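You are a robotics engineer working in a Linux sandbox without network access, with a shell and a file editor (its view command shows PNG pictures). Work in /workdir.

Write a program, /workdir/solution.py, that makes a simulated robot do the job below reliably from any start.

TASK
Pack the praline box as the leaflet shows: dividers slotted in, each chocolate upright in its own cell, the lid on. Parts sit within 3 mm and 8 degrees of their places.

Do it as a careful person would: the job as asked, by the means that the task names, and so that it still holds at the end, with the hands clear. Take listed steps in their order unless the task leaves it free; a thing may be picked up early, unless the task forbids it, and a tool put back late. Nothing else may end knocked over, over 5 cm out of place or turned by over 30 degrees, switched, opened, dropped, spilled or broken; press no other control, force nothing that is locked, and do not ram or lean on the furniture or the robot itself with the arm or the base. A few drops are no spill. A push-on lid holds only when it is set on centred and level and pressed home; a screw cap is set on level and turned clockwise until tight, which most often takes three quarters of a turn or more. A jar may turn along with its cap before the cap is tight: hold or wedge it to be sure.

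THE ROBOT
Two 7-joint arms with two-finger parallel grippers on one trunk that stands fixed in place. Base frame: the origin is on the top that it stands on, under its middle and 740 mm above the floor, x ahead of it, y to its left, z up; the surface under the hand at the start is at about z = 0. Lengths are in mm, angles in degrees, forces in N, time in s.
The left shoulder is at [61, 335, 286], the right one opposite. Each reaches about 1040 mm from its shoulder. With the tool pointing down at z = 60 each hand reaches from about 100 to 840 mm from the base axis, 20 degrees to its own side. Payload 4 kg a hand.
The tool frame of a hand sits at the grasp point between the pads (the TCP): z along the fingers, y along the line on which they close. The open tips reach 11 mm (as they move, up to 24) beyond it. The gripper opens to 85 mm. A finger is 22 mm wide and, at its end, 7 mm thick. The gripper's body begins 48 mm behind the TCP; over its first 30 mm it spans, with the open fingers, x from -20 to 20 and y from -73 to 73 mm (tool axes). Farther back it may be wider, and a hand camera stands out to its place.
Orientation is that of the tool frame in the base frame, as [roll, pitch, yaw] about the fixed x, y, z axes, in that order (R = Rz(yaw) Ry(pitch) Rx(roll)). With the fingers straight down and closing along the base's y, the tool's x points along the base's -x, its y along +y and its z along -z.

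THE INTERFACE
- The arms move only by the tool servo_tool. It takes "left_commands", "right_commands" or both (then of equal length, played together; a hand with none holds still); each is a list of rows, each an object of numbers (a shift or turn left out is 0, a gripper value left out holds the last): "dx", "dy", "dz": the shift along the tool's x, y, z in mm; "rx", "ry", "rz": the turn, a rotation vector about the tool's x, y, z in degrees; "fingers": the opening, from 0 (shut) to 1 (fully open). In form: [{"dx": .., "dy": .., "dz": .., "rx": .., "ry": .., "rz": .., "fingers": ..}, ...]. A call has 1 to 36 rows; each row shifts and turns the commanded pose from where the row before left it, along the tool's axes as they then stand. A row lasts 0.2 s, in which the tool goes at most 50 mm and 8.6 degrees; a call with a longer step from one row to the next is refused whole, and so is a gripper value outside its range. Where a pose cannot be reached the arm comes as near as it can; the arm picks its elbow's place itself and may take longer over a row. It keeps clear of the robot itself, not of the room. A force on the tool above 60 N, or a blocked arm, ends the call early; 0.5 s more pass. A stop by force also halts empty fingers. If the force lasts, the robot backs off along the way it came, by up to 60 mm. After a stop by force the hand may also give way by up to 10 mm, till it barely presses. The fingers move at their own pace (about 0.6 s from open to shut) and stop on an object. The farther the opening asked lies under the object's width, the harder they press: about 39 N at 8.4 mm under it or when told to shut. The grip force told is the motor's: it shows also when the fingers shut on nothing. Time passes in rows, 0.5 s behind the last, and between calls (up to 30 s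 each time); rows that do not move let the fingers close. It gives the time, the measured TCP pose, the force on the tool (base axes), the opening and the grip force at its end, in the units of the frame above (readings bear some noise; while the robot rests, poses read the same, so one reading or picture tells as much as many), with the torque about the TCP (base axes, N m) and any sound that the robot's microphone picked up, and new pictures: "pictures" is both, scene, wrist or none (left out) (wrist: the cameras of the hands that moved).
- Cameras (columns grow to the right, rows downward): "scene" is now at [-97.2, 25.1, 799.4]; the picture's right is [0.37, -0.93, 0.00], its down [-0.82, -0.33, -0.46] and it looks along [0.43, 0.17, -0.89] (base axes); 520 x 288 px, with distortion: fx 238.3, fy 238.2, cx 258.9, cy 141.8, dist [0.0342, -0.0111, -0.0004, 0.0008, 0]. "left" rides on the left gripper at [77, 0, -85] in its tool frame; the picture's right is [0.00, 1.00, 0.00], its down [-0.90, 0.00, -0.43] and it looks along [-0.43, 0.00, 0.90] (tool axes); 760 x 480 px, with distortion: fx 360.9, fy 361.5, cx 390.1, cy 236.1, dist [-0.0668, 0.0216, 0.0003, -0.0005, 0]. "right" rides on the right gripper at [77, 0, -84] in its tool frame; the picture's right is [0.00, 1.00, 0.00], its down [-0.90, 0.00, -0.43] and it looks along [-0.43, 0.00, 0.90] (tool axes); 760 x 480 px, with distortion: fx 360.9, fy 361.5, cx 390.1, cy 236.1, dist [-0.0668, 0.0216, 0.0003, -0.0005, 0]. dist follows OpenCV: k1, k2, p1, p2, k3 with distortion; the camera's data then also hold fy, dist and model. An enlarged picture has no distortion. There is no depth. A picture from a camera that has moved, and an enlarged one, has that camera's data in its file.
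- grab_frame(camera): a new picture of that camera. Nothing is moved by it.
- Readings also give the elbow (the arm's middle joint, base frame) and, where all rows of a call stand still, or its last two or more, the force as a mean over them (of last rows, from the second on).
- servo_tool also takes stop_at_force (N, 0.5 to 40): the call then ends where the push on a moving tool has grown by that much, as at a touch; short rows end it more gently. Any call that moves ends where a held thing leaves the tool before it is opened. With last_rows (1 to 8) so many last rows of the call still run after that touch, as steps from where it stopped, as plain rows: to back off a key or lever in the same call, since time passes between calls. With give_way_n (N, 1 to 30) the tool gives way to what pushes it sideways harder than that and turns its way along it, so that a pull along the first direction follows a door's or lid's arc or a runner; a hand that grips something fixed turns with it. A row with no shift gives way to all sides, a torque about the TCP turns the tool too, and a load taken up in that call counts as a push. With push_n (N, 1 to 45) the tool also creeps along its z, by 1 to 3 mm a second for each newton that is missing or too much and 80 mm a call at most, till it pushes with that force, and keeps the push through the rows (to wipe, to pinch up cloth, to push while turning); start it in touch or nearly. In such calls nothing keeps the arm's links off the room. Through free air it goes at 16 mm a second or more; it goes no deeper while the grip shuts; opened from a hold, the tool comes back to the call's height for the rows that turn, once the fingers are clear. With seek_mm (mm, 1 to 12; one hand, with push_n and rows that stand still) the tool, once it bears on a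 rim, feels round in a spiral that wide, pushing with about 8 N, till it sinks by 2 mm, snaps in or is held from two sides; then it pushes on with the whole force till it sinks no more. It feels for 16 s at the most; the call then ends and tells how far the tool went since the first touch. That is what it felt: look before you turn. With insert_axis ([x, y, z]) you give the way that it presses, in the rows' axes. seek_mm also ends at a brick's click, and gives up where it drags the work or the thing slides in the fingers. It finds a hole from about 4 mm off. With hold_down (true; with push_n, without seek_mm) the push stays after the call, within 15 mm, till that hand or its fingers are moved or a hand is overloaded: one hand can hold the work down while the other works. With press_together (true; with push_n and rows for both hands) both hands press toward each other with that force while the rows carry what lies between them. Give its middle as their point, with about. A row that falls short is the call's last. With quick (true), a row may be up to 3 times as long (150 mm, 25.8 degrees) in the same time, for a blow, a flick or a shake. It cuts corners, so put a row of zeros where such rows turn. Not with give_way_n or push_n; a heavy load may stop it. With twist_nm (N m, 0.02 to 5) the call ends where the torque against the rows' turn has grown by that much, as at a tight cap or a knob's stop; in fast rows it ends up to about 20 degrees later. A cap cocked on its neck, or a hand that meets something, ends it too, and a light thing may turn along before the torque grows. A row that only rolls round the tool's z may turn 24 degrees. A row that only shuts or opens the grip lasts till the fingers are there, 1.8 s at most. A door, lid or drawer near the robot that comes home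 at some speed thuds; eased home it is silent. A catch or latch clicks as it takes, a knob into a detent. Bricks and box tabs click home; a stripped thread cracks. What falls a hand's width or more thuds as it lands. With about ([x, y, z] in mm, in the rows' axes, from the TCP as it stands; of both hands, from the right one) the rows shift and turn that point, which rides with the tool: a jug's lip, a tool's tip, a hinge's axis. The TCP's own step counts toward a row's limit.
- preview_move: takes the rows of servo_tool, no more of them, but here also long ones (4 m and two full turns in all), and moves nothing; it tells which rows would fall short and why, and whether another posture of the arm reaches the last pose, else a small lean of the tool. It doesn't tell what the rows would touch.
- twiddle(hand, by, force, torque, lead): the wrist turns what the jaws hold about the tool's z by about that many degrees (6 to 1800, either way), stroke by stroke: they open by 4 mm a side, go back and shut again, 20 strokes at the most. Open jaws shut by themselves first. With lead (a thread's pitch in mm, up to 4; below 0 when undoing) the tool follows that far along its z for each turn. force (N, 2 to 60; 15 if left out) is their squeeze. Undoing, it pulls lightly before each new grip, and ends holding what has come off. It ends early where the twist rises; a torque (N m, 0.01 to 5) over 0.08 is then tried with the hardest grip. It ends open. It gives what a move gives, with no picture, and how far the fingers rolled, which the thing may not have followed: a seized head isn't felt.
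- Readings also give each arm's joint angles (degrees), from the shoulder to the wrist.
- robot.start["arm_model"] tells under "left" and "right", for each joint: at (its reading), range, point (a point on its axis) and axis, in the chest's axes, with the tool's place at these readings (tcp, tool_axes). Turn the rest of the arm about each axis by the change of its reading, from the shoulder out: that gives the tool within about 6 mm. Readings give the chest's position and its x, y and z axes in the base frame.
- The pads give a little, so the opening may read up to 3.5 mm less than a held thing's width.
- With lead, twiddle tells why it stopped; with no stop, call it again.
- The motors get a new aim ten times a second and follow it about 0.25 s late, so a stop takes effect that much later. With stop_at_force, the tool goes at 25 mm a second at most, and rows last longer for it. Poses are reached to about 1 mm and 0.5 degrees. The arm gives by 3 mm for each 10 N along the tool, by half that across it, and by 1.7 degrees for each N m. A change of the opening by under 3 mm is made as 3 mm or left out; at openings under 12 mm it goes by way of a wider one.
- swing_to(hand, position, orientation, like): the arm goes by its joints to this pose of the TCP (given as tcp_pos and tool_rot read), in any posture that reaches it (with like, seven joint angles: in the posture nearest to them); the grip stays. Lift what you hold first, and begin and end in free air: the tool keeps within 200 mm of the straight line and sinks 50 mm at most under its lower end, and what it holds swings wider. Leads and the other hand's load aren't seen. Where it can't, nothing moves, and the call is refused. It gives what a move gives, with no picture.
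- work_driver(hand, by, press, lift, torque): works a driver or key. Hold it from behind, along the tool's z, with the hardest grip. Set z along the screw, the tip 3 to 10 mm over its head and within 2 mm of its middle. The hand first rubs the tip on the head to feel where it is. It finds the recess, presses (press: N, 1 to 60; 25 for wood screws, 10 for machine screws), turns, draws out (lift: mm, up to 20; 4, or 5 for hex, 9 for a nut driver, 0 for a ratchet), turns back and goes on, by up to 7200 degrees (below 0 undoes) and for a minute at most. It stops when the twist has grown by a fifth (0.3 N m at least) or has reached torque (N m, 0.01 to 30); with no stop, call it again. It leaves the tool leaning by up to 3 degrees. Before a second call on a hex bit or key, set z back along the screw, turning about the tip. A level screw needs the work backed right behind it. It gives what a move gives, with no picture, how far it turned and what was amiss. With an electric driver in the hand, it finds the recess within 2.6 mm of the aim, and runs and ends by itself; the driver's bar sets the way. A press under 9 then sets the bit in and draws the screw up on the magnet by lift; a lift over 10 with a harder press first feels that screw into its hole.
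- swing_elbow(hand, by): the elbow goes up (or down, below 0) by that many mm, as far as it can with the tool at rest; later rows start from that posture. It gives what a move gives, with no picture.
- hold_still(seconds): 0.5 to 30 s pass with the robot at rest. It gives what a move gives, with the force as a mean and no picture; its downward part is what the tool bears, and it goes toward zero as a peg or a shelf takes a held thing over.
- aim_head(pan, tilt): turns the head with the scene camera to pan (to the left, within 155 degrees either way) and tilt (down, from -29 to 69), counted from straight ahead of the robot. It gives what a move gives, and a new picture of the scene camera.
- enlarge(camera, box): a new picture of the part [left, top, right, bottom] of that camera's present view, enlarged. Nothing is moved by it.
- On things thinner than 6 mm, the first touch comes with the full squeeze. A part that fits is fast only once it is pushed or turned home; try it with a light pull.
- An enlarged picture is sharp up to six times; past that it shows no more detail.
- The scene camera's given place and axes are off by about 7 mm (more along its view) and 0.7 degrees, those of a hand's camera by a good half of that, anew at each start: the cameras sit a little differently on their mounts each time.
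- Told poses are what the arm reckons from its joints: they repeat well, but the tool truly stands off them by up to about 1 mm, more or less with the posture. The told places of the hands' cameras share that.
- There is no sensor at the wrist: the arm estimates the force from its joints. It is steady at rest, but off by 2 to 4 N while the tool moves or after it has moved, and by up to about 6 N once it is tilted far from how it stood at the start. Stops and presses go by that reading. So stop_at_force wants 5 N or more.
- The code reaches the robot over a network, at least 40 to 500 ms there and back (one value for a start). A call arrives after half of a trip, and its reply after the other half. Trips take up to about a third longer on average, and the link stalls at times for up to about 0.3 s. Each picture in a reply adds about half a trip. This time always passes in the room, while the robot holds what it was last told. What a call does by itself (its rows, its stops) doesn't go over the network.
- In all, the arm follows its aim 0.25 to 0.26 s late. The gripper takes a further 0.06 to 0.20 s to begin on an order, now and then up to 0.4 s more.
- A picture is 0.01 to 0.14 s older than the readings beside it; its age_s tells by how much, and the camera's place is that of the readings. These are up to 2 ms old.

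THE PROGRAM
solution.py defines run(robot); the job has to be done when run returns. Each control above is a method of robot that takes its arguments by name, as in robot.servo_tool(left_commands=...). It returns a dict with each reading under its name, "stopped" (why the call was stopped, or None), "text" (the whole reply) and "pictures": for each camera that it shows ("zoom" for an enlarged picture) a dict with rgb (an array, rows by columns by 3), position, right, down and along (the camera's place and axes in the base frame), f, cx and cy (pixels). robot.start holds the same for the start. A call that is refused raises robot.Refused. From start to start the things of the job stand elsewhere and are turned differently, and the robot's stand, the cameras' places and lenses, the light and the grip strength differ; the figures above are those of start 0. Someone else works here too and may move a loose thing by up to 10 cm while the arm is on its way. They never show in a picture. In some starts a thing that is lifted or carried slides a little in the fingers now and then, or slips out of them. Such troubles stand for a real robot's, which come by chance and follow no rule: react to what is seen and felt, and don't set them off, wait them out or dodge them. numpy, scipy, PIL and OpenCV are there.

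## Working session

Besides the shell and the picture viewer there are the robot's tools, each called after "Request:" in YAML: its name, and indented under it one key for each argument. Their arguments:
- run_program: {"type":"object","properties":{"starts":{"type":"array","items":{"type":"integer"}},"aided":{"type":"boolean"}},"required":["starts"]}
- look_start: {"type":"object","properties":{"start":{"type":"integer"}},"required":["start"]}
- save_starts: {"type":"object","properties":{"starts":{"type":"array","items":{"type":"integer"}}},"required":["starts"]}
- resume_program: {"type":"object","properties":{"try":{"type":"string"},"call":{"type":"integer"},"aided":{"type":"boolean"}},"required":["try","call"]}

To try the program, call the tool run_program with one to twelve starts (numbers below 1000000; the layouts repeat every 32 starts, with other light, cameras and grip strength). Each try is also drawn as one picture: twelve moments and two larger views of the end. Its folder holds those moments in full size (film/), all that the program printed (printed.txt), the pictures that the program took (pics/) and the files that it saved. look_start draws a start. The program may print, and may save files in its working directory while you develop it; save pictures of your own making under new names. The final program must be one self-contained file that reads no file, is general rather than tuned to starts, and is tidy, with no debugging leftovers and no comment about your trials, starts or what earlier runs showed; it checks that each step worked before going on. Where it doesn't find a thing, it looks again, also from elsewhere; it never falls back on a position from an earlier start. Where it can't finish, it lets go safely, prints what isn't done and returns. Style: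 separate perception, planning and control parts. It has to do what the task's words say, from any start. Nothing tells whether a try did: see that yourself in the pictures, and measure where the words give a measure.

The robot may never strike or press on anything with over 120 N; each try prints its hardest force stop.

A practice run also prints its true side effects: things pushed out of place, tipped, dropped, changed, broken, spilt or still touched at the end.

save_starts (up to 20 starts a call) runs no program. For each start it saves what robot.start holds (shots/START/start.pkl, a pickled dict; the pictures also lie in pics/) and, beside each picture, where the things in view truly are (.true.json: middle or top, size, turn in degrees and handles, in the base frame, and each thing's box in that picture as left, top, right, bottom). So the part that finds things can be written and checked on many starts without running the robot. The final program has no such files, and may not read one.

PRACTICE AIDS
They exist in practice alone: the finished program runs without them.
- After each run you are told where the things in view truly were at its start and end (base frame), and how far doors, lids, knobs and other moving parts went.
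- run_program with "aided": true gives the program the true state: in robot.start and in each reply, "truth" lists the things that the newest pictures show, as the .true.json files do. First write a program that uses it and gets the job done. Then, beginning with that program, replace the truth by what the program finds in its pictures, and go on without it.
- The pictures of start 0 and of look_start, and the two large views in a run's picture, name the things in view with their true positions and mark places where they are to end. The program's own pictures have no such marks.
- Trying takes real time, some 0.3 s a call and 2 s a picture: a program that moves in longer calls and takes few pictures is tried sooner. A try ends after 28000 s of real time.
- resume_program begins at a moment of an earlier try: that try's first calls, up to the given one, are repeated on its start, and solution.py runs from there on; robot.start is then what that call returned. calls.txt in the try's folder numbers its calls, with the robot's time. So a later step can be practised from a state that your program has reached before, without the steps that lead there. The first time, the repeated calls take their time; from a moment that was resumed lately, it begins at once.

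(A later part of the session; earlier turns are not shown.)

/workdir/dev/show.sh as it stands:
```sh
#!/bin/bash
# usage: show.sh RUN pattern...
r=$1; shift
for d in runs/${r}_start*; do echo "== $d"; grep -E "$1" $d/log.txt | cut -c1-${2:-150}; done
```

```bash
cd /workdir; dev/show.sh 016 'SLIP|ODD|NOT|SHORT|SETB' 175 | grep -v "SETBACK lid"
```

```text
== runs/016_start10
[66 116] SHORT right [50.    1.59] stopped in row 13 (right hand): the arm was blocked (arm near the robot's body); the commanded pose is now the measured one [77.8 61.2  0.2 
[68 118] SHORT right [4.02 0.22] None [77.5 59.2  0.2 25.1  0.1 96.1  1.6] [77.81 59.42  0.   24.61  0.11 96.37  1.31]
[68 118] SETBACK long the hand could not get there
[76 129] SHORT right [28.54  0.82] None [78.9 63.8  0.8 36.4 -1.  79.7  0.8] [80.64 68.5   0.   27.   -0.   84.5  -2.23]
[78 132] SHORT right [11.44  0.14] None [78.9 63.2  0.9 18.4 -0.8 98.4  0.6] [ 78.72  64.37   0.    13.75  -0.21 101.79   0.43]
[78 132] SETBACK long the hand could not get there
[86 143] SHORT right [28.35  0.64] None [79.8 63.8  3.6 36.2 -3.2 80.   1.3] [80.65 68.38  0.   27.26  0.   84.35 -2.38]
[88 146] SHORT right [7.91 0.1 ] None [79.3 63.6  3.5 16.8 -3.1 99.7  0.6] [ 78.85  64.45   0.    13.57  -0.   101.99   0.05]
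[88 146] SETBACK long the hand could not get there
[150 235]   NOT THERE (408.3 -94.6 4.0 | 0.0 0.0 150.0) TRUE 358 -273 16 y118 t0
[239 407] SHORT left [3.59 0.44] None [  9.9  40.9 -42.5  97.9  15.6  53.3  91.8] [ 36.93  33.44   0.    99.17 -16.4   53.48 120.82]
[353 607] SHORT left [5.51 0.97] None [  41.1   34.6  -16.4  104.2   11.3   43.4 -152.6] [  52.22   33.27    0.    105.1    -1.45   41.37 -140.58]
== runs/016_start11
== runs/016_start13
[161 261]   NOT THERE (408.9 8.6 4.0 | 0.0 0.0 150.0) TRUE 392 -203 16 y92 t0
[298 447] SLIP [281.16 134.55  70.1 ] 18.5 None 11
[298 447] SETBACK cherry it slipped out of the fingers
[302 452]    ODD cherry bonbon [288.0, 126.0, 35.0] 153.0 141
== runs/016_start14
[27 67] SHORT right [3.99 0.33] None [  66.    31.8    1.6  102.9   15.9   51.5 -121. ] [  65.44   31.51    0.    103.07   16.72   51.74 -122.12]
[203 363] SHORT left [3.15 0.34] None [ 10.2  41.5 -43.1  98.6  17.1  52.8  90.7] [ 37.11  33.41   0.    99.29 -16.41  53.41 120.86]
[323 549] SHORT left [6.37 1.16] None [  64.8   33.5   18.8  105.6  -17.7   43.9 -125.5] [  51.75   32.91    0.    105.89   -2.28   40.35 -139.21]
[348 591] SHORT left [5.67 1.41] None [  65.3   34.    19.8  104.4  -17.7   45.9 -125.2] [  51.86   33.07    0.    104.87   -1.57   42.01 -140.03]
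[362 615] SHORT left [3.95 0.3 ] None [ -7.7  10.7  71.7  94.3 -10.   82.3  20.4] [-67.04   6.61   0.    92.8   -0.    80.59   7.04]
== runs/016_start15
[122 196] SHORT right [22.46  6.81] None [-175.3  -65.2  -89.4  107.6  -65.7   83.3  108.4] [-42.06  31.01   0.   109.36   0.    39.63  42.06]
[217 333] SETBACK white the fingers closed on nothing
[303 458]   NOT THERE (354.3 72.6 20.0 | 0.0 0.0 2.1) TRUE 353 70 38 y-88 t0
[309 472]   NOT THERE (353.8 70.4 20.0 | 0.0 0.0 2.2) TRUE 353 70 38 y-88 t0
[316 486]   NOT THERE (353.9 70.4 20.0 | 0.0 0.0 2.0) TRUE 353 70 38 y-88 t0
[322 499]   NOT THERE (353.9 70.5 20.0 | 0.0 0.0 2.1) TRUE 353 70 38 y-88 t0
[329 514]   NOT THERE (353.7 70.3 20.0 | 0.0 0.0 2.2) TRUE 353 70 38 y-88 t0
[335 527]   NOT THERE (353.5 70.5 20.0 | 0.0 0.0 2.1) TRUE 353 70 38 y-88 t0
[346 544]   NOT THERE (353.9 70.0 20.0 | 0.0 0.0 2.2) TRUE 353 70 38 y-88 t0
[353 558]   NOT THERE (353.5 70.6 20.0 | 0.0 0.0 2.1) TRUE 353 70 38 y-88 t0
[360 573]   NOT THERE (353.7 70.7 20.0 | 0.0 0.0 2.1) TRUE 353 70 38 y-88 t0
[366 586]   NOT THERE (353.8 70.6 20.0 | 0.0 0.0 2.1) TRUE 353 70 38 y-88 t0
[373 601]   NOT THERE (353.6 70.5 20.0 | 0.0 0.0 2.1) TRUE 353 70 38 y-88 t0
[379 614]   NOT THERE (353.5 70.8 20.0 | 0.0 0.0 2.2) TRUE 353 70 38 y-88 t0
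[390 631]   NOT THERE (353.7 70.3 20.0 | 0.0 0.0 2.2) TRUE 353 70 38 y-88 t0
[397 646]   NOT THERE (353.9 70.6 20.0 | 0.0 0.0 2.2) TRUE 353 70 38 y-88 t0
[404 660]   NOT THERE (353.7 70.5 20.0 | 0.0 0.0 2.1) TRUE 353 70 38 y-88 t0
[410 673]   NOT THERE (353.7 70.5 20.0 | 0.0 0.0 2.2) TRUE 353 70 38 y-88 t0
[417 688]   NOT THERE (353.7 69.9 20.0 | 0.0 0.0 2.2) TRUE 353 70 38 y-88 t0
[423 701]   NOT THERE (354.0 70.5 20.0 | 0.0 0.0 2.1) TRUE 353 70 38 y-88 t0
== runs/016_start16
[133 217] SHORT right [61.75  7.9 ] None [-175.4  -44.8 -117.2  105.9  -46.4   59.7  175.2] [-39.44  33.25   0.   104.59  -0.    42.16 129.44]
[137 226]   NOT THERE (401.2 -610.6 4.0 | 0.0 0.0 90.0) TRUE 395 -631 16 y76 t0
[146 248] SETBACK foil the fingers closed on nothing
== runs/016_start3
== runs/016_start5
[231 372]   NOT THERE (170.6 -572.1 4.0 | 0.0 0.0 -90.0) TRUE 170 -571 16 y155 t0
== runs/016_start6
[43 80] SLIP [ 348.96 -212.2    69.8 ] 0.0 stopped in row 3 (right hand): the held thing left the tool; the commanded pose is now the measured one 3
[43 80] SETBACK long it slipped out of the fingers
[48 88]    ODD long divider strip [343.0, -207.0, 46.0] 90.0 12
[165 274] SETBACK long it is not to be seen
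[250 412] SETBACK long it is not to be seen
[332 546] SETBACK long it is not to be seen
[342 561] SHORT right [3.45 0.37] None [ 61.9  35.7 -15.3 101.1  12.4  45.1   2.4] [ 72.48  33.92   0.   101.9   -0.    44.18  13.4 ]
[463 718] SLIP [ 375.36 -462.12   70.9 ] 21.9 stopped in row 10 (right hand): the held thing left the tool; the commanded pose is now the measured one 19
[463 718] SETBACK pistachio it slipped out of the fingers
[467 723]    ODD long divider strip [353.0, -197.0, 39.0] 92.0 90
[467 723]    ODD long divider strip [355.0, -207.0, 39.0] 91.0 90
[467 723]    ODD short divider strip [320.0, -160.0, 53.0] -151.0 22
[467 723]    ODD pistachio praline [389.0, -467.0, 17.0] -1.0 165
[467 723]    ODD hazelnut praline [310.0, -188.0, 34.0] -160.0 180
[560 866]   NOT THERE (330.6 94.2 20.0 | 0.0 0.0 -4.2) TRUE 329 94 38 y-94 t0
[575 894] SHORT right [5.1 0.9] None [  38.    20.4   16.5  130.7   -9.6   30.  -102.9] [  24.9    20.84    0.    130.37    1.25   29.72 -114.71]
[599 937] SHORT right [6.45 1.01] None [ 42.1  20.   21.9 132.1 -13.7  28.8 -99.4] [  24.84   20.03    0.    131.67    1.51   28.16 -115.96]
[613 964]   NOT THERE (325.6 92.9 20.0 | 0.0 0.0 -4.0) TRUE 326 93 38 y-94 t0
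[633 1002] SHORT right [3.31 0.45] None [  34.7   19.8   14.1  130.3   -9.8   31.4 -101.8] [  23.34   20.03    0.    130.39   -1.69   30.27 -110.95]
== runs/016_start8
```

```bash
cd /workdir; for s in 3 8 14 16 15; do echo == $s; sed -n '/plan lid/,$p' runs/016_start$s/log.txt | grep -v -e ' lag ' -e SHORT| cut -c1-150 | head -$([ $s = 15 ] && echo 4 || echo 19); done
```

```text
== 3
[300 481] plan lid left 0.55 [ 0.    0.   23.85] -19.21 -15.0 180.0
[304 488]   box (-0.2 1.1 0.0 | 0.0 0.0 0.0) 0.99 0.96 TRUE 278 233 34 y-90 t0
[306 494]   part (283.2 558.0 20.0 | 0.0 0.0 -18.9) TRUE 283 559 38 y-109 t0
[309 499]   grip 16.1 40.7 (0.5 6.9 46.1 | -179.9 15.0 90.0) [-1.2 -0.3  3.9]
[312 506]   held (0.1 -0.5 1.5 | 0.0 0.0 0.1) 0.66 (242.8 249.2 67.3 | -0.1 0.1 -179.7) TRUE 242 248 84 y90 t0
[312 506]   box (0.4 0.2 0.0 | 0.0 0.0 -0.1) 0.97 0.92 TRUE 278 233 34 y-90 t0
[314 508]   held (-0.2 0.7 0.4 | 0.0 0.0 -0.1) 0.66 (313.6 248.8 66.4 | -0.1 0.1 -179.6) TRUE 313 248 82 y90 t0
[314 508]   box (-0.9 -0.3 0.0 | 0.0 0.0 0.1) 0.94 0.78 TRUE 278 233 34 y-90 t0
[316 509]   held (0.4 -0.8 -1.3 | -0.0 0.0 -0.0) 0.71 (277.5 234.9 58.8 | -0.1 0.1 -179.6) TRUE 277 234 76 y90 t0
[317 513]   down True (0.4 0.3 34.4 | -0.1 0.1 -179.7) [ 0.4 -0.6  3.9]
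[318 513]   held (-0.2 0.3 0.6 | 0.0 0.0 -0.0) 0.77 (277.7 233.6 35.0 | -0.1 0.1 -179.6) TRUE 278 232 52 y90 t0
[319 516]   push (0.6 -0.4 34.8 | -0.1 0.1 -179.7) [1.  0.6 4.5]
[323 518] END lid (-0.7 0.5 0.7 | 0.0 0.0 0.2) 0.97 TRUE 278 232 52 y90 t0 TRUE 278 233 34 y-90 t0
== 8
[276 435] plan lid left 0.02 [ 0.    0.   21.96] 1.53 5.0 0.0
[278 437]   box (0.1 -0.1 0.0 | 0.0 0.0 0.0) 1.0 1.0 TRUE 326 -15 34 y-90 t0
[280 440]   part (381.2 288.1 20.0 | 0.0 0.0 1.6) TRUE 381 288 38 y-88 t0
[283 445]   grip 16.1 31.2 (0.3 -1.8 44.6 | -179.9 -5.2 90.1) [-0.2  0.4 -0.7]
[285 449]   held (-0.3 0.5 1.1 | -0.0 0.0 0.1) 0.82 (360.3 -30.3 65.9 | 0.1 -0.3 0.2) TRUE 361 -30 83 y-90 t0
[285 449]   box (-0.2 -0.2 0.0 | 0.0 0.0 0.0) 1.0 1.0 TRUE 326 -15 34 y-90 t0
[287 450]   held (3.0 2.4 3.8 | 1.5 -2.1 1.3) 0.49 (293.5 -27.5 69.4 | 1.6 -2.4 1.1) TRUE 291 -30 83 y-90 t0
[287 450] SETBACK lid it is not in the fingers as it was taken
[294 464] plan lid left 0.02 [ 0.    0.   21.96] 1.59 5.0 0.0
[296 468]   box (0.0 -0.0 0.0 | 0.0 0.0 -0.0) 1.0 1.0 TRUE 326 -15 34 y-90 t0
[298 471]   part (381.9 287.8 20.0 | 0.0 0.0 1.6) TRUE 382 288 38 y-88 t0
[301 476]   grip 16.1 32.0 (0.9 -1.5 44.6 | -179.8 -5.1 89.8) [ 0.1 -0.2  0.7]
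[304 481]   held (0.4 0.2 0.8 | 0.0 0.0 -0.1) 0.78 (360.7 -29.9 65.3 | -0.1 0.2 -0.4) TRUE 361 -30 83 y-90 t0
[304 481]   box (0.2 0.1 0.0 | 0.0 0.0 0.0) 1.0 1.0 TRUE 326 -15 34 y-90 t0
[306 482]   held (0.2 4.4 7.9 | 0.0 0.0 -0.1) 0.48 (291.6 -25.3 72.9 | 0.4 -0.2 0.0) TRUE 291 -30 82 y-90 t0
[306 482] SETBACK lid it is not in the fingers as it was taken
[312 494] plan lid left 0.02 [ 0.    0.   21.96] 1.49 5.0 0.0
[314 499]   box (-0.2 -0.3 0.0 | 0.0 0.0 0.0) 1.0 1.0 TRUE 326 -15 34 y-90 t0
[316 502]   part (382.1 287.7 20.0 | 0.0 0.0 1.5) TRUE 382 288 38 y-89 t0
== 14
[293 495] plan lid left 0.04 [ 0.    0.   21.96] -3.97 5.0 0.0
[295 497]   box (-0.4 -0.1 0.0 | 0.0 0.0 -0.0) 1.0 1.0 TRUE 325 -15 34 y-90 t0
[298 502]   part (403.0 299.6 20.0 | 0.0 0.0 -3.9) TRUE 404 300 38 y-94 t0
[301 507]   grip 15.9 38.0 (-1.2 -1.7 44.2 | -179.9 -4.9 90.0) [ 0.6 -0.2  0.9]
[303 512]   held (-1.8 4.1 7.8 | 0.0 0.0 0.1) 0.51 (358.7 -25.2 73.9 | -0.2 0.2 -0.0) TRUE 359 -29 84 y-90 t0
[303 512]   box (0.0 0.0 0.0 | 0.0 0.0 0.0) 0.0 0.0 TRUE 325 -15 34 y-90 t0
[303 512] SETBACK lid the box is not where it was
[310 527] plan lid left 0.02 [ 0.    0.   21.96] -3.66 5.0 0.0
[312 532]   box (0.4 0.1 0.0 | 0.0 0.0 0.0) 1.0 0.9 TRUE 325 -15 34 y-90 t0
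[314 535]   part (403.1 295.7 20.0 | 0.0 0.0 -3.7) TRUE 403 295 38 y-94 t0
[317 540]   grip 15.9 37.6 (-0.3 -2.2 44.2 | -179.9 -4.7 89.9) [-0.1  0.3  0.3]
[319 544]   held (-0.3 4.4 7.4 | 2.5 -0.2 0.1) 0.63 (359.3 -25.0 73.6 | 2.3 -0.1 -0.3) TRUE 360 -30 84 y-90 t0
[319 544]   box (-0.5 0.0 0.0 | 0.0 0.0 0.1) 0.51 0.0 TRUE 325 -15 34 y-90 t0
[321 546]   held (-0.3 3.5 4.2 | 3.8 -0.3 0.2) 0.54 (289.6 -24.9 70.3 | 3.8 -0.2 0.1) TRUE 290 -34 77 y-90 t3
[321 546]   box (0.9 -0.4 0.0 | 0.0 0.0 -0.0) 0.74 0.4 TRUE 325 -15 34 y-90 t0
[324 549]   held (-0.2 -4.3 -5.3 | -2.6 1.7 0.1) 0.62 (319.5 -19.8 57.6 | -2.1 2.7 0.1) TRUE 321 -23 70 y-90 t5
[325 551]   down True (-6.1 -4.7 55.9 | -1.6 2.7 0.4) [-1.4  1.5  2. ]
[326 551]   held (0.2 -3.5 -5.4 | 0.0 0.0 -0.4) 0.57 (319.7 -22.9 50.6 | -1.6 2.7 -0.3) TRUE 321 -23 69 y-90 t4
[326 551] SETBACK lid it rests on the rim
== 16
[306 476] plan lid right 0.02 [ 0.    0.   21.96] 11.32 5.0 180.0
[308 481]   box (-0.3 -0.2 0.0 | 0.0 0.0 -0.1) 1.0 0.48 TRUE 327 -214 34 y-90 t0
[312 489]   box (-0.4 -0.3 0.0 | 0.0 0.0 -0.1) 1.0 1.0 TRUE 327 -214 34 y-90 t0
[315 496]   part (328.4 125.4 20.0 | 0.0 0.0 11.4) TRUE 328 125 38 y-79 t0
[318 501]   grip 16.0 39.2 (-0.2 -0.7 44.5 | 180.0 -4.7 90.0) [-0.6  0.5  2.7]
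[321 509]   held (-0.5 3.4 10.7 | 0.0 0.0 -0.0) 0.53 (292.3 -201.9 75.4 | 0.0 -0.4 -179.7) TRUE 292 -198 83 y90 t1
[321 509]   box (0.0 0.0 0.0 | 0.0 0.0 0.0) 0.0 0.0 TRUE 327 -214 34 y-90 t0
[321 509] SETBACK lid the box is not where it was
[329 525] plan lid right 0.02 [ 0.    0.   21.96] 11.18 5.0 180.0
[331 530]   box (0.0 0.2 0.0 | 0.0 0.0 -0.0) 1.0 1.0 TRUE 327 -214 34 y-90 t0
[333 536]   part (331.1 121.9 20.0 | 0.0 0.0 11.1) TRUE 331 121 38 y-79 t0
[336 541]   grip 16.0 39.9 (0.4 -2.8 44.8 | 179.9 -4.7 90.1) [-0.2 -0.3  0.2]
[338 547]   held (0.6 2.8 9.3 | 0.0 0.0 0.1) 0.5 (290.6 -201.4 75.3 | 0.2 0.2 -179.6) TRUE 291 -198 84 y90 t0
[338 547]   box (0.1 -0.0 0.0 | 0.0 0.0 -0.1) 0.57 0.0 TRUE 327 -214 34 y-90 t0
[340 549]   held (0.6 3.9 4.2 | 5.5 1.1 -0.5) 0.48 (361.0 -201.8 70.4 | 5.7 1.1 179.4) TRUE 362 -194 75 y90 t0
[340 549] SETBACK lid it is not in the fingers as it was taken
[347 563] plan lid right 0.02 [ 0.    0.   21.96] 11.07 5.0 180.0
[349 568]   box (-0.0 -0.4 0.0 | 0.0 0.0 0.1) 1.0 0.97 TRUE 327 -214 34 y-90 t0
[351 574]   part (331.5 119.3 20.0 | 0.0 0.0 11.0) TRUE 332 118 38 y-79 t0
== 15
[295 440] plan lid right 0.02 [ 0.    0.   21.96] 2.06 5.0 180.0
[297 444]   box (-0.1 0.0 0.0 | 0.0 0.0 0.0) 1.0 0.48 TRUE 326 -215 34 y-90 t0
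[301 452]   box (-0.2 0.2 0.0 | 0.0 0.0 0.0) 1.0 1.0 TRUE 326 -215 34 y-90 t0
[303 458]   NOT THERE (354.3 72.6 20.0 | 0.0 0.0 2.1) TRUE 353 70 38 y-88 t0
```

```bash
cd /workdir; for s in 15; do echo == $s; sed -n '/plan foil/,/plan lid/p' runs/016_start$s/log.txt | grep -v -e ' lag ' -e SHORT| cut -c1-125 | head -58; done; grep -h ' grip 2[0-9]' runs/016*/log.txt | awk '{printf "%s/%s ", $4,$5}'
```

```text
== 15
[116 182] plan foil right 0.05 [ 0.  0. 13.] 0.0 0.0 155.0
[119 188]   box (0.5 -0.4 0.0 | 0.0 0.0 0.1) 1.0 1.0 TRUE 326 -215 34 y-90 t0
[126 204]   part (361.4 -603.8 4.0 | 0.0 0.0 0.0) TRUE 361 -603 16 y81 t0
[129 209]   grip 25.6 17.6 (-0.2 0.4 35.9 | -179.9 0.1 0.0) [-2.3  0.3 -1.8]
[130 209]   held (0.3 -0.3 0.0 | 0.0 0.0 0.0) 0.88 25.6 TRUE 361 -603 16 y81 t0
[132 214]   box (-0.1 1.8 0.0 | 0.0 0.0 0.1) 0.8 0.54 TRUE 326 -215 34 y-90 t0
[132 214]   over 25.2 (328.0 -215.3 59.1 | -0.2 0.0 155.1) TRUE 326 -217 70 y-127 t0
[133 217]   down False (-0.0 0.1 7.2 | -0.2 -0.1 -0.1) 25.2 [-1.6  0.4 -1.3]
[139 224]   box (0.5 -1.0 0.0 | 0.0 0.0 -0.1) 1.0 1.0 TRUE 326 -215 34 y-90 t0
[139 224] END foil [0. 0.] [ 0.32 -0.45  0.  ] 1.0 foil TRUE [ 0. -1.  0.] t0
[139 224] plan hazelnut right 0.01 [ 0.  0. 13.] -120.0 0.0 42.0
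[141 228]   box (-0.4 -0.1 0.0 | 0.0 0.0 -0.0) 0.98 0.98 TRUE 326 -215 34 y-90 t0
[143 233]   part (347.4 -523.9 4.0 | 0.0 0.0 -120.0) TRUE 346 -524 16 y41 t0
[146 238]   grip 26.8 14.8 (-0.4 1.0 37.1 | -179.9 0.1 0.0) [ 1.8 -0.4  0.9]
[147 238]   held (0.2 0.9 0.0 | 0.0 0.0 0.0) 0.92 26.8 TRUE 347 -525 16 y42 t0
[150 245]   box (0.2 0.8 0.0 | 0.0 0.0 0.0) 0.8 0.65 TRUE 326 -215 34 y-90 t0
[150 245]   over 26.8 (327.7 -166.9 57.4 | 0.2 0.1 41.9) TRUE 327 -167 68 y-156 t1
[151 247]   down False (-0.6 -0.6 5.0 | -0.1 0.0 -0.0) 26.8 [ 1.  -1.3 -1.2]
[155 251]   box (-0.1 -0.3 0.0 | 0.0 0.0 -0.0) 0.98 0.96 TRUE 326 -215 34 y-90 t0
[155 251] END hazelnut [0. 1.] [ 2.11 -0.11  0.  ] 0.5 hazelnut TRUE [ 3.  -0.4  0. ] t0
[155 251] plan hazelnut right 0.1 [ 0.  0. 13.] 0.0 -5.0 42.0
[157 252]   box (0.1 -0.6 0.0 | 0.0 0.0 0.0) 0.98 0.98 TRUE 326 -215 34 y-90 t0
[159 254]   part (332.3 -446.2 4.0 | 0.0 0.0 0.0) TRUE 331 -446 16 y121 t0
[162 259]   grip 27.6 16.1 (2.6 -0.3 35.7 | 179.8 5.0 0.1) [-0.4 -0.1 -1.7]
[163 259]   held (0.1 -1.0 0.0 | 0.0 0.0 0.0) 0.95 27.6 TRUE 331 -446 16 y121 t0
[165 261]   box (0.6 0.7 0.0 | 0.0 0.0 -0.1) 0.8 0.44 TRUE 326 -215 34 y-90 t0
[165 261]   over 27.6 (327.8 -264.1 57.5 | -0.1 0.2 42.1) TRUE 326 -264 69 y163 t0
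[166 264]   down False (-0.4 -0.9 6.9 | -0.1 0.1 0.3) 27.6 [ 0.3 -0.7  0.5]
[170 267]   box (-0.5 -0.8 0.0 | 0.0 0.0 0.2) 1.0 0.98 TRUE 326 -215 34 y-90 t0
[170 267] END hazelnut [ 0. -1.] [ 0.92 -0.73  0.  ] 0.6 hazelnut TRUE [ 2.  -0.6  0. ] t0
[176 277] plan pistachio right 0.0 [ 0.  0. 13.] 0.0 0.0 0.0
[179 283]   box (-0.3 0.6 0.0 | 0.0 0.0 -0.2) 0.99 0.72 TRUE 326 -215 34 y-90 t0
[181 287]   part (283.0 -619.0 4.0 | 0.0 0.0 0.0) TRUE 282 -618 16 y-39 t0
[184 291]   grip 27.1 15.6 (0.7 -0.0 37.1 | 180.0 -0.2 -0.1) [ 1.  -0.9 -2. ]
[185 291]   held (-0.2 -0.4 0.0 | 0.0 0.0 0.0) 0.94 27.1 TRUE 282 -618 16 y-40 t0
[188 296]   box (0.5 -0.2 0.0 | 0.0 0.0 0.2) 0.7 0.51 TRUE 326 -215 34 y-90 t0
[188 296]   over 27.1 (374.2 -215.2 59.1 | 0.2 -0.1 0.0) TRUE 373 -215 71 y-40 t0
[189 299]   down False (1.8 0.0 6.1 | 0.2 -0.1 0.1) 27.1 [-1.7 -0.8  0. ]
[195 304]   box (-0.1 -0.0 0.0 | 0.0 0.0 -0.1) 1.0 0.67 TRUE 326 -215 34 y-90 t0
[195 304] END pistachio [1. 0.] [ 2.83 -0.22  0.  ] 0.52 pistachio TRUE [3.6 0.  0. ] t0
[195 304] plan pistachio right 0.2 [ 0.  0. 13.] 0.0 -10.0 25.0
[197 306]   box (-0.1 -0.5 0.0 | 0.0 0.0 -0.1) 0.96 0.93 TRUE 326 -215 34 y-90 t0
[199 309]   part (213.7 -631.9 4.0 | 0.0 0.0 0.0) TRUE 213 -630 16 y-159 t0
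[202 314]   grip 26.8 17.6 (4.2 0.4 36.7 | 179.9 9.8 -0.2) [ 2.2 -0.5 -1.5]
[203 314]   held (0.2 -0.1 0.0 | 0.0 0.0 0.0) 0.81 26.8 TRUE 213 -631 16 y-159 t0
[205 318]   box (-0.2 0.4 0.0 | 0.0 0.0 0.3) 0.96 0.54 TRUE 326 -215 34 y-90 t0
[205 318]   over 26.8 (284.5 -216.2 58.7 | -0.1 -0.2 24.6) TRUE 284 -216 70 y-135 t0
[206 320]   down False (0.6 -0.9 6.9 | -0.0 -0.1 -0.1) 26.8 [ 1.2 -1.2 -2.5]
[210 324]   box (-0.1 -0.0 0.0 | 0.0 0.0 -0.1) 1.0 0.95 TRUE 326 -215 34 y-90 t0
[210 324] END pistachio [-1.  0.] [ 1.73 -0.87  0.  ] 0.52 pistachio TRUE [ 2.4 -1.   0. ] t0
[210 324] plan white right 0.1 [ 0.  0. 13.] -60.0 -5.0 42.0
[212 325]   box (0.3 0.1 0.0 | 0.0 0.0 -0.3) 0.98 0.58 TRUE 326 -215 34 y-90 t0
[214 329]   part (268.1 -539.4 4.0 | 0.0 0.0 -60.0) TRUE 267 -539 16 y1 t0
[217 333] SETBACK white the fingers closed on nothing
[221 337] plan white right 0.0 [ 0.  0. 13.] -120.0 0.0 42.0
[223 341]   box (-0.5 -0.4 0.0 | 0.0 0.0 0.3) 0.98 0.92 TRUE 326 -215 34 y-90 t0
[225 346]   part (261.1 -623.7 4.0 | 0.0 0.0 -120.0) TRUE 260 -623 16 y1 t0
[228 351]   grip 25.9 15.7 (-0.0 0.1 36.6 | -179.8 -0.1 -0.3) [ 1.1 -1.7  0.2]
25.6/13.0 27.5/12.6 27.2/12.6 26.9/11.5 26.9/12.4 25.9/14.9 25.6/14.7 25.6/14.5 25.9/15.7 25.6/15.8 27.5/16.6 26.8/14.4 27.2/15.5 27.2/14.2 24.8/12.5 25.2/12.3 25.9/14.3 25.2/14.0 25.2/16.0 27.6/20.5 26.9/19.7 27.1/18.4 26.9/16.9 24.5/13.8 25.7/17.8 25.7/16.2 25.2/18.4 26.1/17.8 26.7/14.7 27.3/14.9 27.3/18.0 27.3/14.5 26.1/15.3 25.2/14.2 25.2/13.7 26.1/17.8 25.6/17.6 26.8/14.8 27.6/16.1 27.1/15.6 26.8/17.6 25.9/15.7 25.6/16.4 25.2/16.0 25.9/15.6 24.4/20.9 27.2/24.4 27.6/26.4 26.8/21.6 26.4/23.0 24.8/19.1 25.2/22.7 24.0/15.3 24.4/14.8 23.7/13.2 27.1/25.8 27.1/23.6 26.5/21.4 26.9/22.0 23.9/11.7 24.4/16.5 23.9/13.0 24.4/16.4 25.3/13.2 27.2/14.9 27.2/14.5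 26.9/14.1 26.9/13.7 25.6/14.1 25.6/14.5 25.6/15.0 25.6/16.2 25.7/10.6 27.2/9.7 27.5/10.0 26.9/7.5 26.9/9.4 26.4/10.5 26.0/11.3 26.0/10.8 26.0/11.1 25.3/16.1 26.8/17.2 27.5/20.6 27.3/19.9 27.3/20.9 24.9/17.6 25.5/17.5 24.0/13.3 24.9/16.1 
```

```bash
cd /workdir; ls; wc -l src/*; cat src/a_head.py src/b1_view.py
```

```text
build.py
dev
mont.py
pics
runs
shots
solution.py
src
start0
tab.py
v
  131 src/a_head.py
  160 src/b1_view.py
   47 src/b2_box.py
  260 src/b3_parts.py
   55 src/b4_sight.py
   99 src/c_arm.py
  136 src/d_plan.py
  170 src/e_hand.py
  316 src/f_pack.py
 1374 total
import numpy as np
import cv2
from scipy.ndimage import gaussian_filter1d
from scipy.optimize import least_squares
from scipy.spatial.transform import Rotation

UP = np.array([0.0, 0.0, 1.0])
TIP = 23.0            # fingertips beyond the TCP at small openings
FULL_OPENING = 85.0

# The box: x across, y along, heights over the table.
BOX_HALF = np.array([72.3, 78.3])
WALL = 3.0
FLOOR_Z, LINER_Z, RIM_Z = 22.0, 40.0, 50.0
PITCH = np.array([44.4, 48.4])

# Strips: x along, origin under the middle of the lower edge.
STRIP_LENGTH = {"long": 150.0, "short": 138.0}
STRIP_THICKNESS, STRIP_HEIGHT = 2.5, 18.0
BOARD_Z, GROOVE_Z = 20.0, 13.0

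# The lid: axes as the box's, origin in the middle of its open side.
LID_HALF = np.array([76.0, 82.0])
LID_HEIGHT, RIBBON_WIDTH = 18.5, 16.0
LID_SEAT_Z = 34.0

# Pralines: radius and height of the circles that span their outline, origin under the cup.
TRAY_Z = 4.0
CUP = [(12.1, 0.0), (14.5, 11.5)]
DOME = [(12.6, 15.4), (10.7, 18.7), (7.5, 21.3), (3.4, 22.8)]
PROFILES = {"cherry": CUP + DOME, "foil": CUP + DOME, "white": CUP + DOME,
            "hazelnut": CUP + [(12.3, 19.4), (3.0, 22.5)], "pistachio": CUP + [(13.4, 18.0), (2.0, 22.5)]}

# The leaflet's plan: cells counted away from the robot and to its left.
CELLS = {(0, 0): "foil", (0, 1): "hazelnut", (0, -1): "hazelnut", (1, 0): "pistachio", (-1, 0): "pistachio",
         (1, 1): "white", (-1, -1): "white", (1, -1): "cherry", (-1, 1): "cherry"}

# Openings of the jaws: on the way down, asked for the grip, and the least that a held part leaves.
JAWS = {"long": (16, 0, 1.0), "short": (16, 0, 1.0), "lid": (34, 0, 10),
        "cherry": (42, 21, 21.8), "foil": (42, 21, 21.8), "white": (42, 21, 21.8),
        "hazelnut": (42, 22.5, 23.3), "pistachio": (42, 22.5, 23.3)}


def wrap(angle, period=360.0):
    return (angle + period / 2) % period - period / 2


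def about_z(angle):
    c, s = np.cos(np.radians(angle)), np.sin(np.radians(angle))
    return np.array([[c, -s, 0.0], [s, c, 0.0], [0.0, 0.0, 1.0]])


def about_y(angle):
    c, s = np.cos(np.radians(angle)), np.sin(np.radians(angle))
    return np.array([[c, 0.0, s], [0.0, 1.0, 0.0], [-s, 0.0, c]])


def turn(vector):
    return Rotation.from_rotvec(vector, degrees=True).as_matrix()


def turn_vector(matrix):
    return Rotation.from_matrix(matrix).as_rotvec(degrees=True)


def bearing(vector):
    return float(np.degrees(np.arctan2(vector[1], vector[0])))


class Frame:
    """A place and three axes."""

    def __init__(self, origin, axes=np.eye(3)):
        self.origin = np.array(origin, float)
        self.axes = np.array(axes, float)

    @staticmethod
    def flat(x, y, z, yaw):
        return Frame([x, y, z], about_z(yaw))

    def __matmul__(self, other):
        return Frame(self.out(other.origin), self.axes @ other.axes)

    def inverse(self):
        return Frame(-self.origin @ self.axes, self.axes.T)

    def out(self, points):
        """Points given in this frame, in the frame around it."""
        return np.asarray(points, float) @ self.axes.T + self.origin

    def into(self, points):
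        return (np.asarray(points, float) - self.origin) @ self.axes

    def shifted(self, shift):
        return Frame(self.origin + shift, self.axes)

    def raised(self, height):
        return self.shifted(height * UP)

    def nudged(self, change):
        """Shifted along and turned about its own axes by six numbers."""
        return self @ Frame(change[:3], turn(change[3:]))

    def toward(self, other, share):
        rotation = turn_vector(self.axes.T @ other.axes)
        return Frame(self.origin + share * (other.origin - self.origin), self.axes @ turn(share * rotation))

    def gap(self, other):
        """Distance and angle to another frame."""
        return (np.linalg.norm(other.origin - self.origin),
                np.linalg.norm(turn_vector(self.axes.T @ other.axes)))

    @property
    def yaw(self):
        return bearing(self.axes[:, 0])

    @property
    def lean(self):
        return float(np.degrees(np.arcsin(self.axes[2, 0])))

    @property
    def tips(self):
        return self.out([0.0, 0.0, TIP])


def tool_pose(tips, yaw, lean=0.0):
    """The tool with its fingertips at a point, its camera's side toward yaw and raised by lean."""
    axes = about_z(yaw) @ about_y(-lean) @ np.diag([1.0, -1.0, -1.0])
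    return Frame(np.asarray(tips, float) - TIP * axes[:, 2], axes)


def white_gains(rgb):
    """Channel gains that turn the table grey."""
    pixels = rgb.reshape(-1, 3)[::7].astype(float)
    pixels = pixels[pixels.max(axis=1) < 250]
    pixels = pixels[pixels[:, 2] >= np.percentile(pixels[:, 2], 65)]
    return np.median(pixels[:, 1:2] / np.maximum(pixels, 1), axis=0)


def colour_classes(rgb):
    """Masks of the job's colours for an array of white-balanced pixels."""
    hsv = cv2.cvtColor(rgb.reshape(-1, 1, 3).astype(np.float32) + 4, cv2.COLOR_RGB2HSV).reshape(rgb.shape)
    hue, saturation, value = wrap(hsv[..., 0] - 150) + 150, hsv[..., 1], hsv[..., 2]
    return {
        "teal": (hue > 150) & (hue < 205) & (saturation > 0.24) & (value > 18),
        "gold": (hue > 38) & (hue < 60) & (saturation > 0.42) & (value > 40),
        "nut": (hue > 24) & (hue < 36) & (saturation > 0.45) & (value > 70),
        "brown": (hue > 6) & (hue < 27) & (saturation > 0.25) & (value > 25),
        "red": (hue > -12) & (hue <= 6) & (saturation > 0.5) & (value > 45),
        "green": (hue > 70) & (hue < 105) & (saturation > 0.3) & (value > 45),
        "cream": (hue > 25) & (hue < 65) & (saturation > 0.06) & (saturation < 0.3) & (value > 80),
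    }


class View:
    """A hand camera's picture, with the mapping between its pixels and the base frame."""

    def __init__(self, picture, tool, opening, mount, gains):
        self.rgb = (picture["rgb"] * gains).astype(np.float32)
        self.focal = np.array([picture["f"], picture.get("fy", picture["f"])])
        self.centre = np.array([picture["cx"], picture["cy"]])
        self.distortion = np.array(picture.get("dist", np.zeros(5)), float)
        axes = np.array([picture["right"], picture["down"], picture["along"]], float).T
        self.told = Frame(picture["position"], Rotation.from_matrix(axes).as_matrix())
        self.camera = self.told.nudged(mount)
        self.tool = tool
        self.free = np.ones(self.rgb.shape[:2], np.uint8)
        self.hide_fingers(opening)

    def project(self, points):
        local = self.camera.into(points)
        depth = np.maximum(local[..., 2], 1.0)
        x, y = np.clip(local[..., 0] / depth, -2, 2), np.clip(local[..., 1] / depth, -2, 2)
        k1, k2, p1, p2, k3 = self.distortion
        r2 = x * x + y * y
        limited = np.minimum(r2, 2.0)
        radial = 1 + limited * (k1 + limited * (k2 + limited * k3))
        return np.stack([x * radial + 2 * p1 * x * y + p2 * (r2 + 2 * x * x),
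                         y * radial + p1 * (r2 + 2 * y * y) + 2 * p2 * x * y], -1) * self.focal + self.centre

    def hide_fingers(self, opening):
        inner, tip = opening / 2 - 0.5, 24.5 - 13 * (opening / FULL_OPENING) ** 2.4
        parts = [[(11.5, inner, tip), (11.5, inner + 9, tip), (7, inner + 17, tip - 5),
                  (11.5, inner, tip - 39), (14, inner + 18, tip - 39)],
                 [(15, inner + 6, tip - 36), (15, inner + 31, tip - 36), (14, 6, -50), (21, 75, -50)],
                 [(14, 0, -50), (21, 75, -43), (30, 0, -70), (30, 75, -70)]]
        for part in parts:
            for side in (1, -1):
                self.hide(self.tool.out(np.vstack([np.array(part) * [flip, side, 1] for flip in (1, -1)])))

    def hide(self, corners):
        """Leave out of the picture what a convex body with these corners covers."""
        cv2.fillConvexPoly(self.free, cv2.convexHull(self.project(corners).astype(np.int32)), 0)

    def sample(self, pixels):
        """Colours at a two-dimensional array of pixels, and which of them the camera sees."""
        u, v = pixels[..., 0].astype(np.float32), pixels[..., 1].astype(np.float32)
        return (cv2.remap(self.rgb, u, v, cv2.INTER_LINEAR, borderMode=cv2.BORDER_REPLICATE),
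                cv2.remap(self.free, u, v, cv2.INTER_NEAREST) > 0)

    def chart(self, frame, half_x, half_y, step):
        """The frame's plane as seen from above: its points, their colours and which are in view."""
        x, y = np.meshgrid(np.arange(-half_x, half_x + 1e-6, step), np.arange(-half_y, half_y + 1e-6, step),
                           indexing="ij")
        points = frame.out(np.stack([x, y, np.zeros_like(x)], -1))
        return (points, *self.sample(self.project(points)))

    def table_chart(self, height, step):
        """A chart of all that the camera sees of the level plane at this height."""
        drop = self.camera.origin[2] - height
        along = self.camera.axes[:, 2]
        middle = self.camera.origin + along * drop / max(-along[2], 0.6)
        return self.chart(Frame.flat(middle[0], middle[1], height, self.tool.yaw), 0.9 * drop, 1.1 * drop, step)


class Edges:
    """Points of a model's outline, each with the way out of the part, in the model's frame."""

    def __init__(self, points, tangents, outward):
        self.points, self.tangents, self.outward = (np.array(a, float) for a in (points, tangents, outward))

    @staticmethod
    def along(lines, spacing):
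        """From straight lines, each given as start, end and outward direction."""
        rows = []
        for start, end, outward in lines:
            start, span = np.array(start, float), np.subtract(end, start)
            length = np.linalg.norm(span)
            rows += [(start + share * span, span / length, outward)
                     for share in np.linspace(0, 1, int(length / spacing) + 2)]
        return Edges(*zip(*rows))


class EdgeMatch:
    """Where a picture shows a model's edges: a rise of a mix of the colour channels on the way out of the part."""

    def __init__(self, view, frame, edges, reach, mix, plausible=None, bias=0.0):
        self.view, self.points = view, edges.points
        pixels = view.project(frame.out(edges.points))
        tangents = view.project(frame.out(edges.points + 0.5 * edges.tangents)) - pixels
        tangents /= np.linalg.norm(tangents, axis=1, keepdims=True) + 1e-9
        normals = tangents[:, ::-1] * [-1, 1]
        outward = view.project(frame.out(edges.points + 0.5 * edges.outward)) - pixels
        self.normals = normals * np.sign(np.sum(outward * normals, axis=1, keepdims=True))
        offsets = np.arange(-reach - 3, reach + 3.01, 0.5)
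        lines = pixels[:, None] + self.normals[:, None] * offsets[None, :, None]
        colours = np.mean([view.sample(lines + side * tangents[:, None])[0] for side in (-1.5, -0.5, 0.5, 1.5)], axis=0)
        free = view.sample(lines)[1]
        rise = gaussian_filter1d(colours @ mix, 1.4, axis=1, order=1)
        peak = (rise >= np.roll(rise, 1, axis=1)) & (rise >= np.roll(rise, -1, axis=1))
        usable = peak & np.roll(free, 3, axis=1) & np.roll(free, -3, axis=1)
        if plausible:
            usable &= plausible(np.roll(colours, 4, axis=1), np.roll(colours, -4, axis=1))
        score = rise * usable * (np.abs(offsets) <= reach)
        rows, best = np.arange(len(pixels)), np.clip(score.argmax(axis=1), 1, len(offsets) - 2)
        low, mid, high = (rise[rows, best + k] for k in (-1, 0, 1))
        offset = offsets[best] + 0.25 * (low - high) / np.minimum(low - 2 * mid + high, -1e-6) - bias
        self.pixels = pixels + self.normals * offset[:, None]
        self.visible = free[:, len(offsets) // 2]
        self.found = score[rows, best] > 2.0

    def misfit(self, frame):
        """Pixels by which each found edge point lies off the model at this frame."""
        error = np.sum((self.view.project(frame.out(self.points)) - self.pixels) * self.normals, axis=1)
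        return error[self.found]

    def support(self, frame, tolerance=1.2):
        """The share of the visible outline that the picture bears out."""
        return np.sum(np.abs(self.misfit(frame)) < tolerance) / max(self.visible.sum(), 0.4 * len(self.visible))


REDDER, BLUE, BLUE_OVER_RED = np.array([[1.0, -0.25, -0.25], [0, 0, 1.0], [-1.0, 0, 1.0]])
LEVEL, LEVEL_AT_ANY_HEIGHT, FREE = (0, 1, 5), (0, 1, 2, 5), (0, 1, 2, 3, 4, 5)


def fit_frame(frame, match_at, reaches, freedoms=LEVEL, stiffness=0.02):
    """Move a frame along the given freedoms till its model's edges lie on the picture's; also gives the support."""
    basis = np.eye(6)[list(freedoms)]
    for reach in reaches:
        matches = match_at(frame, reach)

        def misfit(change):
            moved = frame.nudged(change @ basis)
            return np.concatenate([match.misfit(moved) for match in matches] + [stiffness * change])

        change = least_squares(misfit, np.zeros(len(basis)), loss="soft_l1" if reach > 3 else "cauchy",
                               f_scale=0.5, max_nfev=25).x
        frame = frame.nudged(change @ basis)
    return frame, min(match.support(frame) for match in matches)
```

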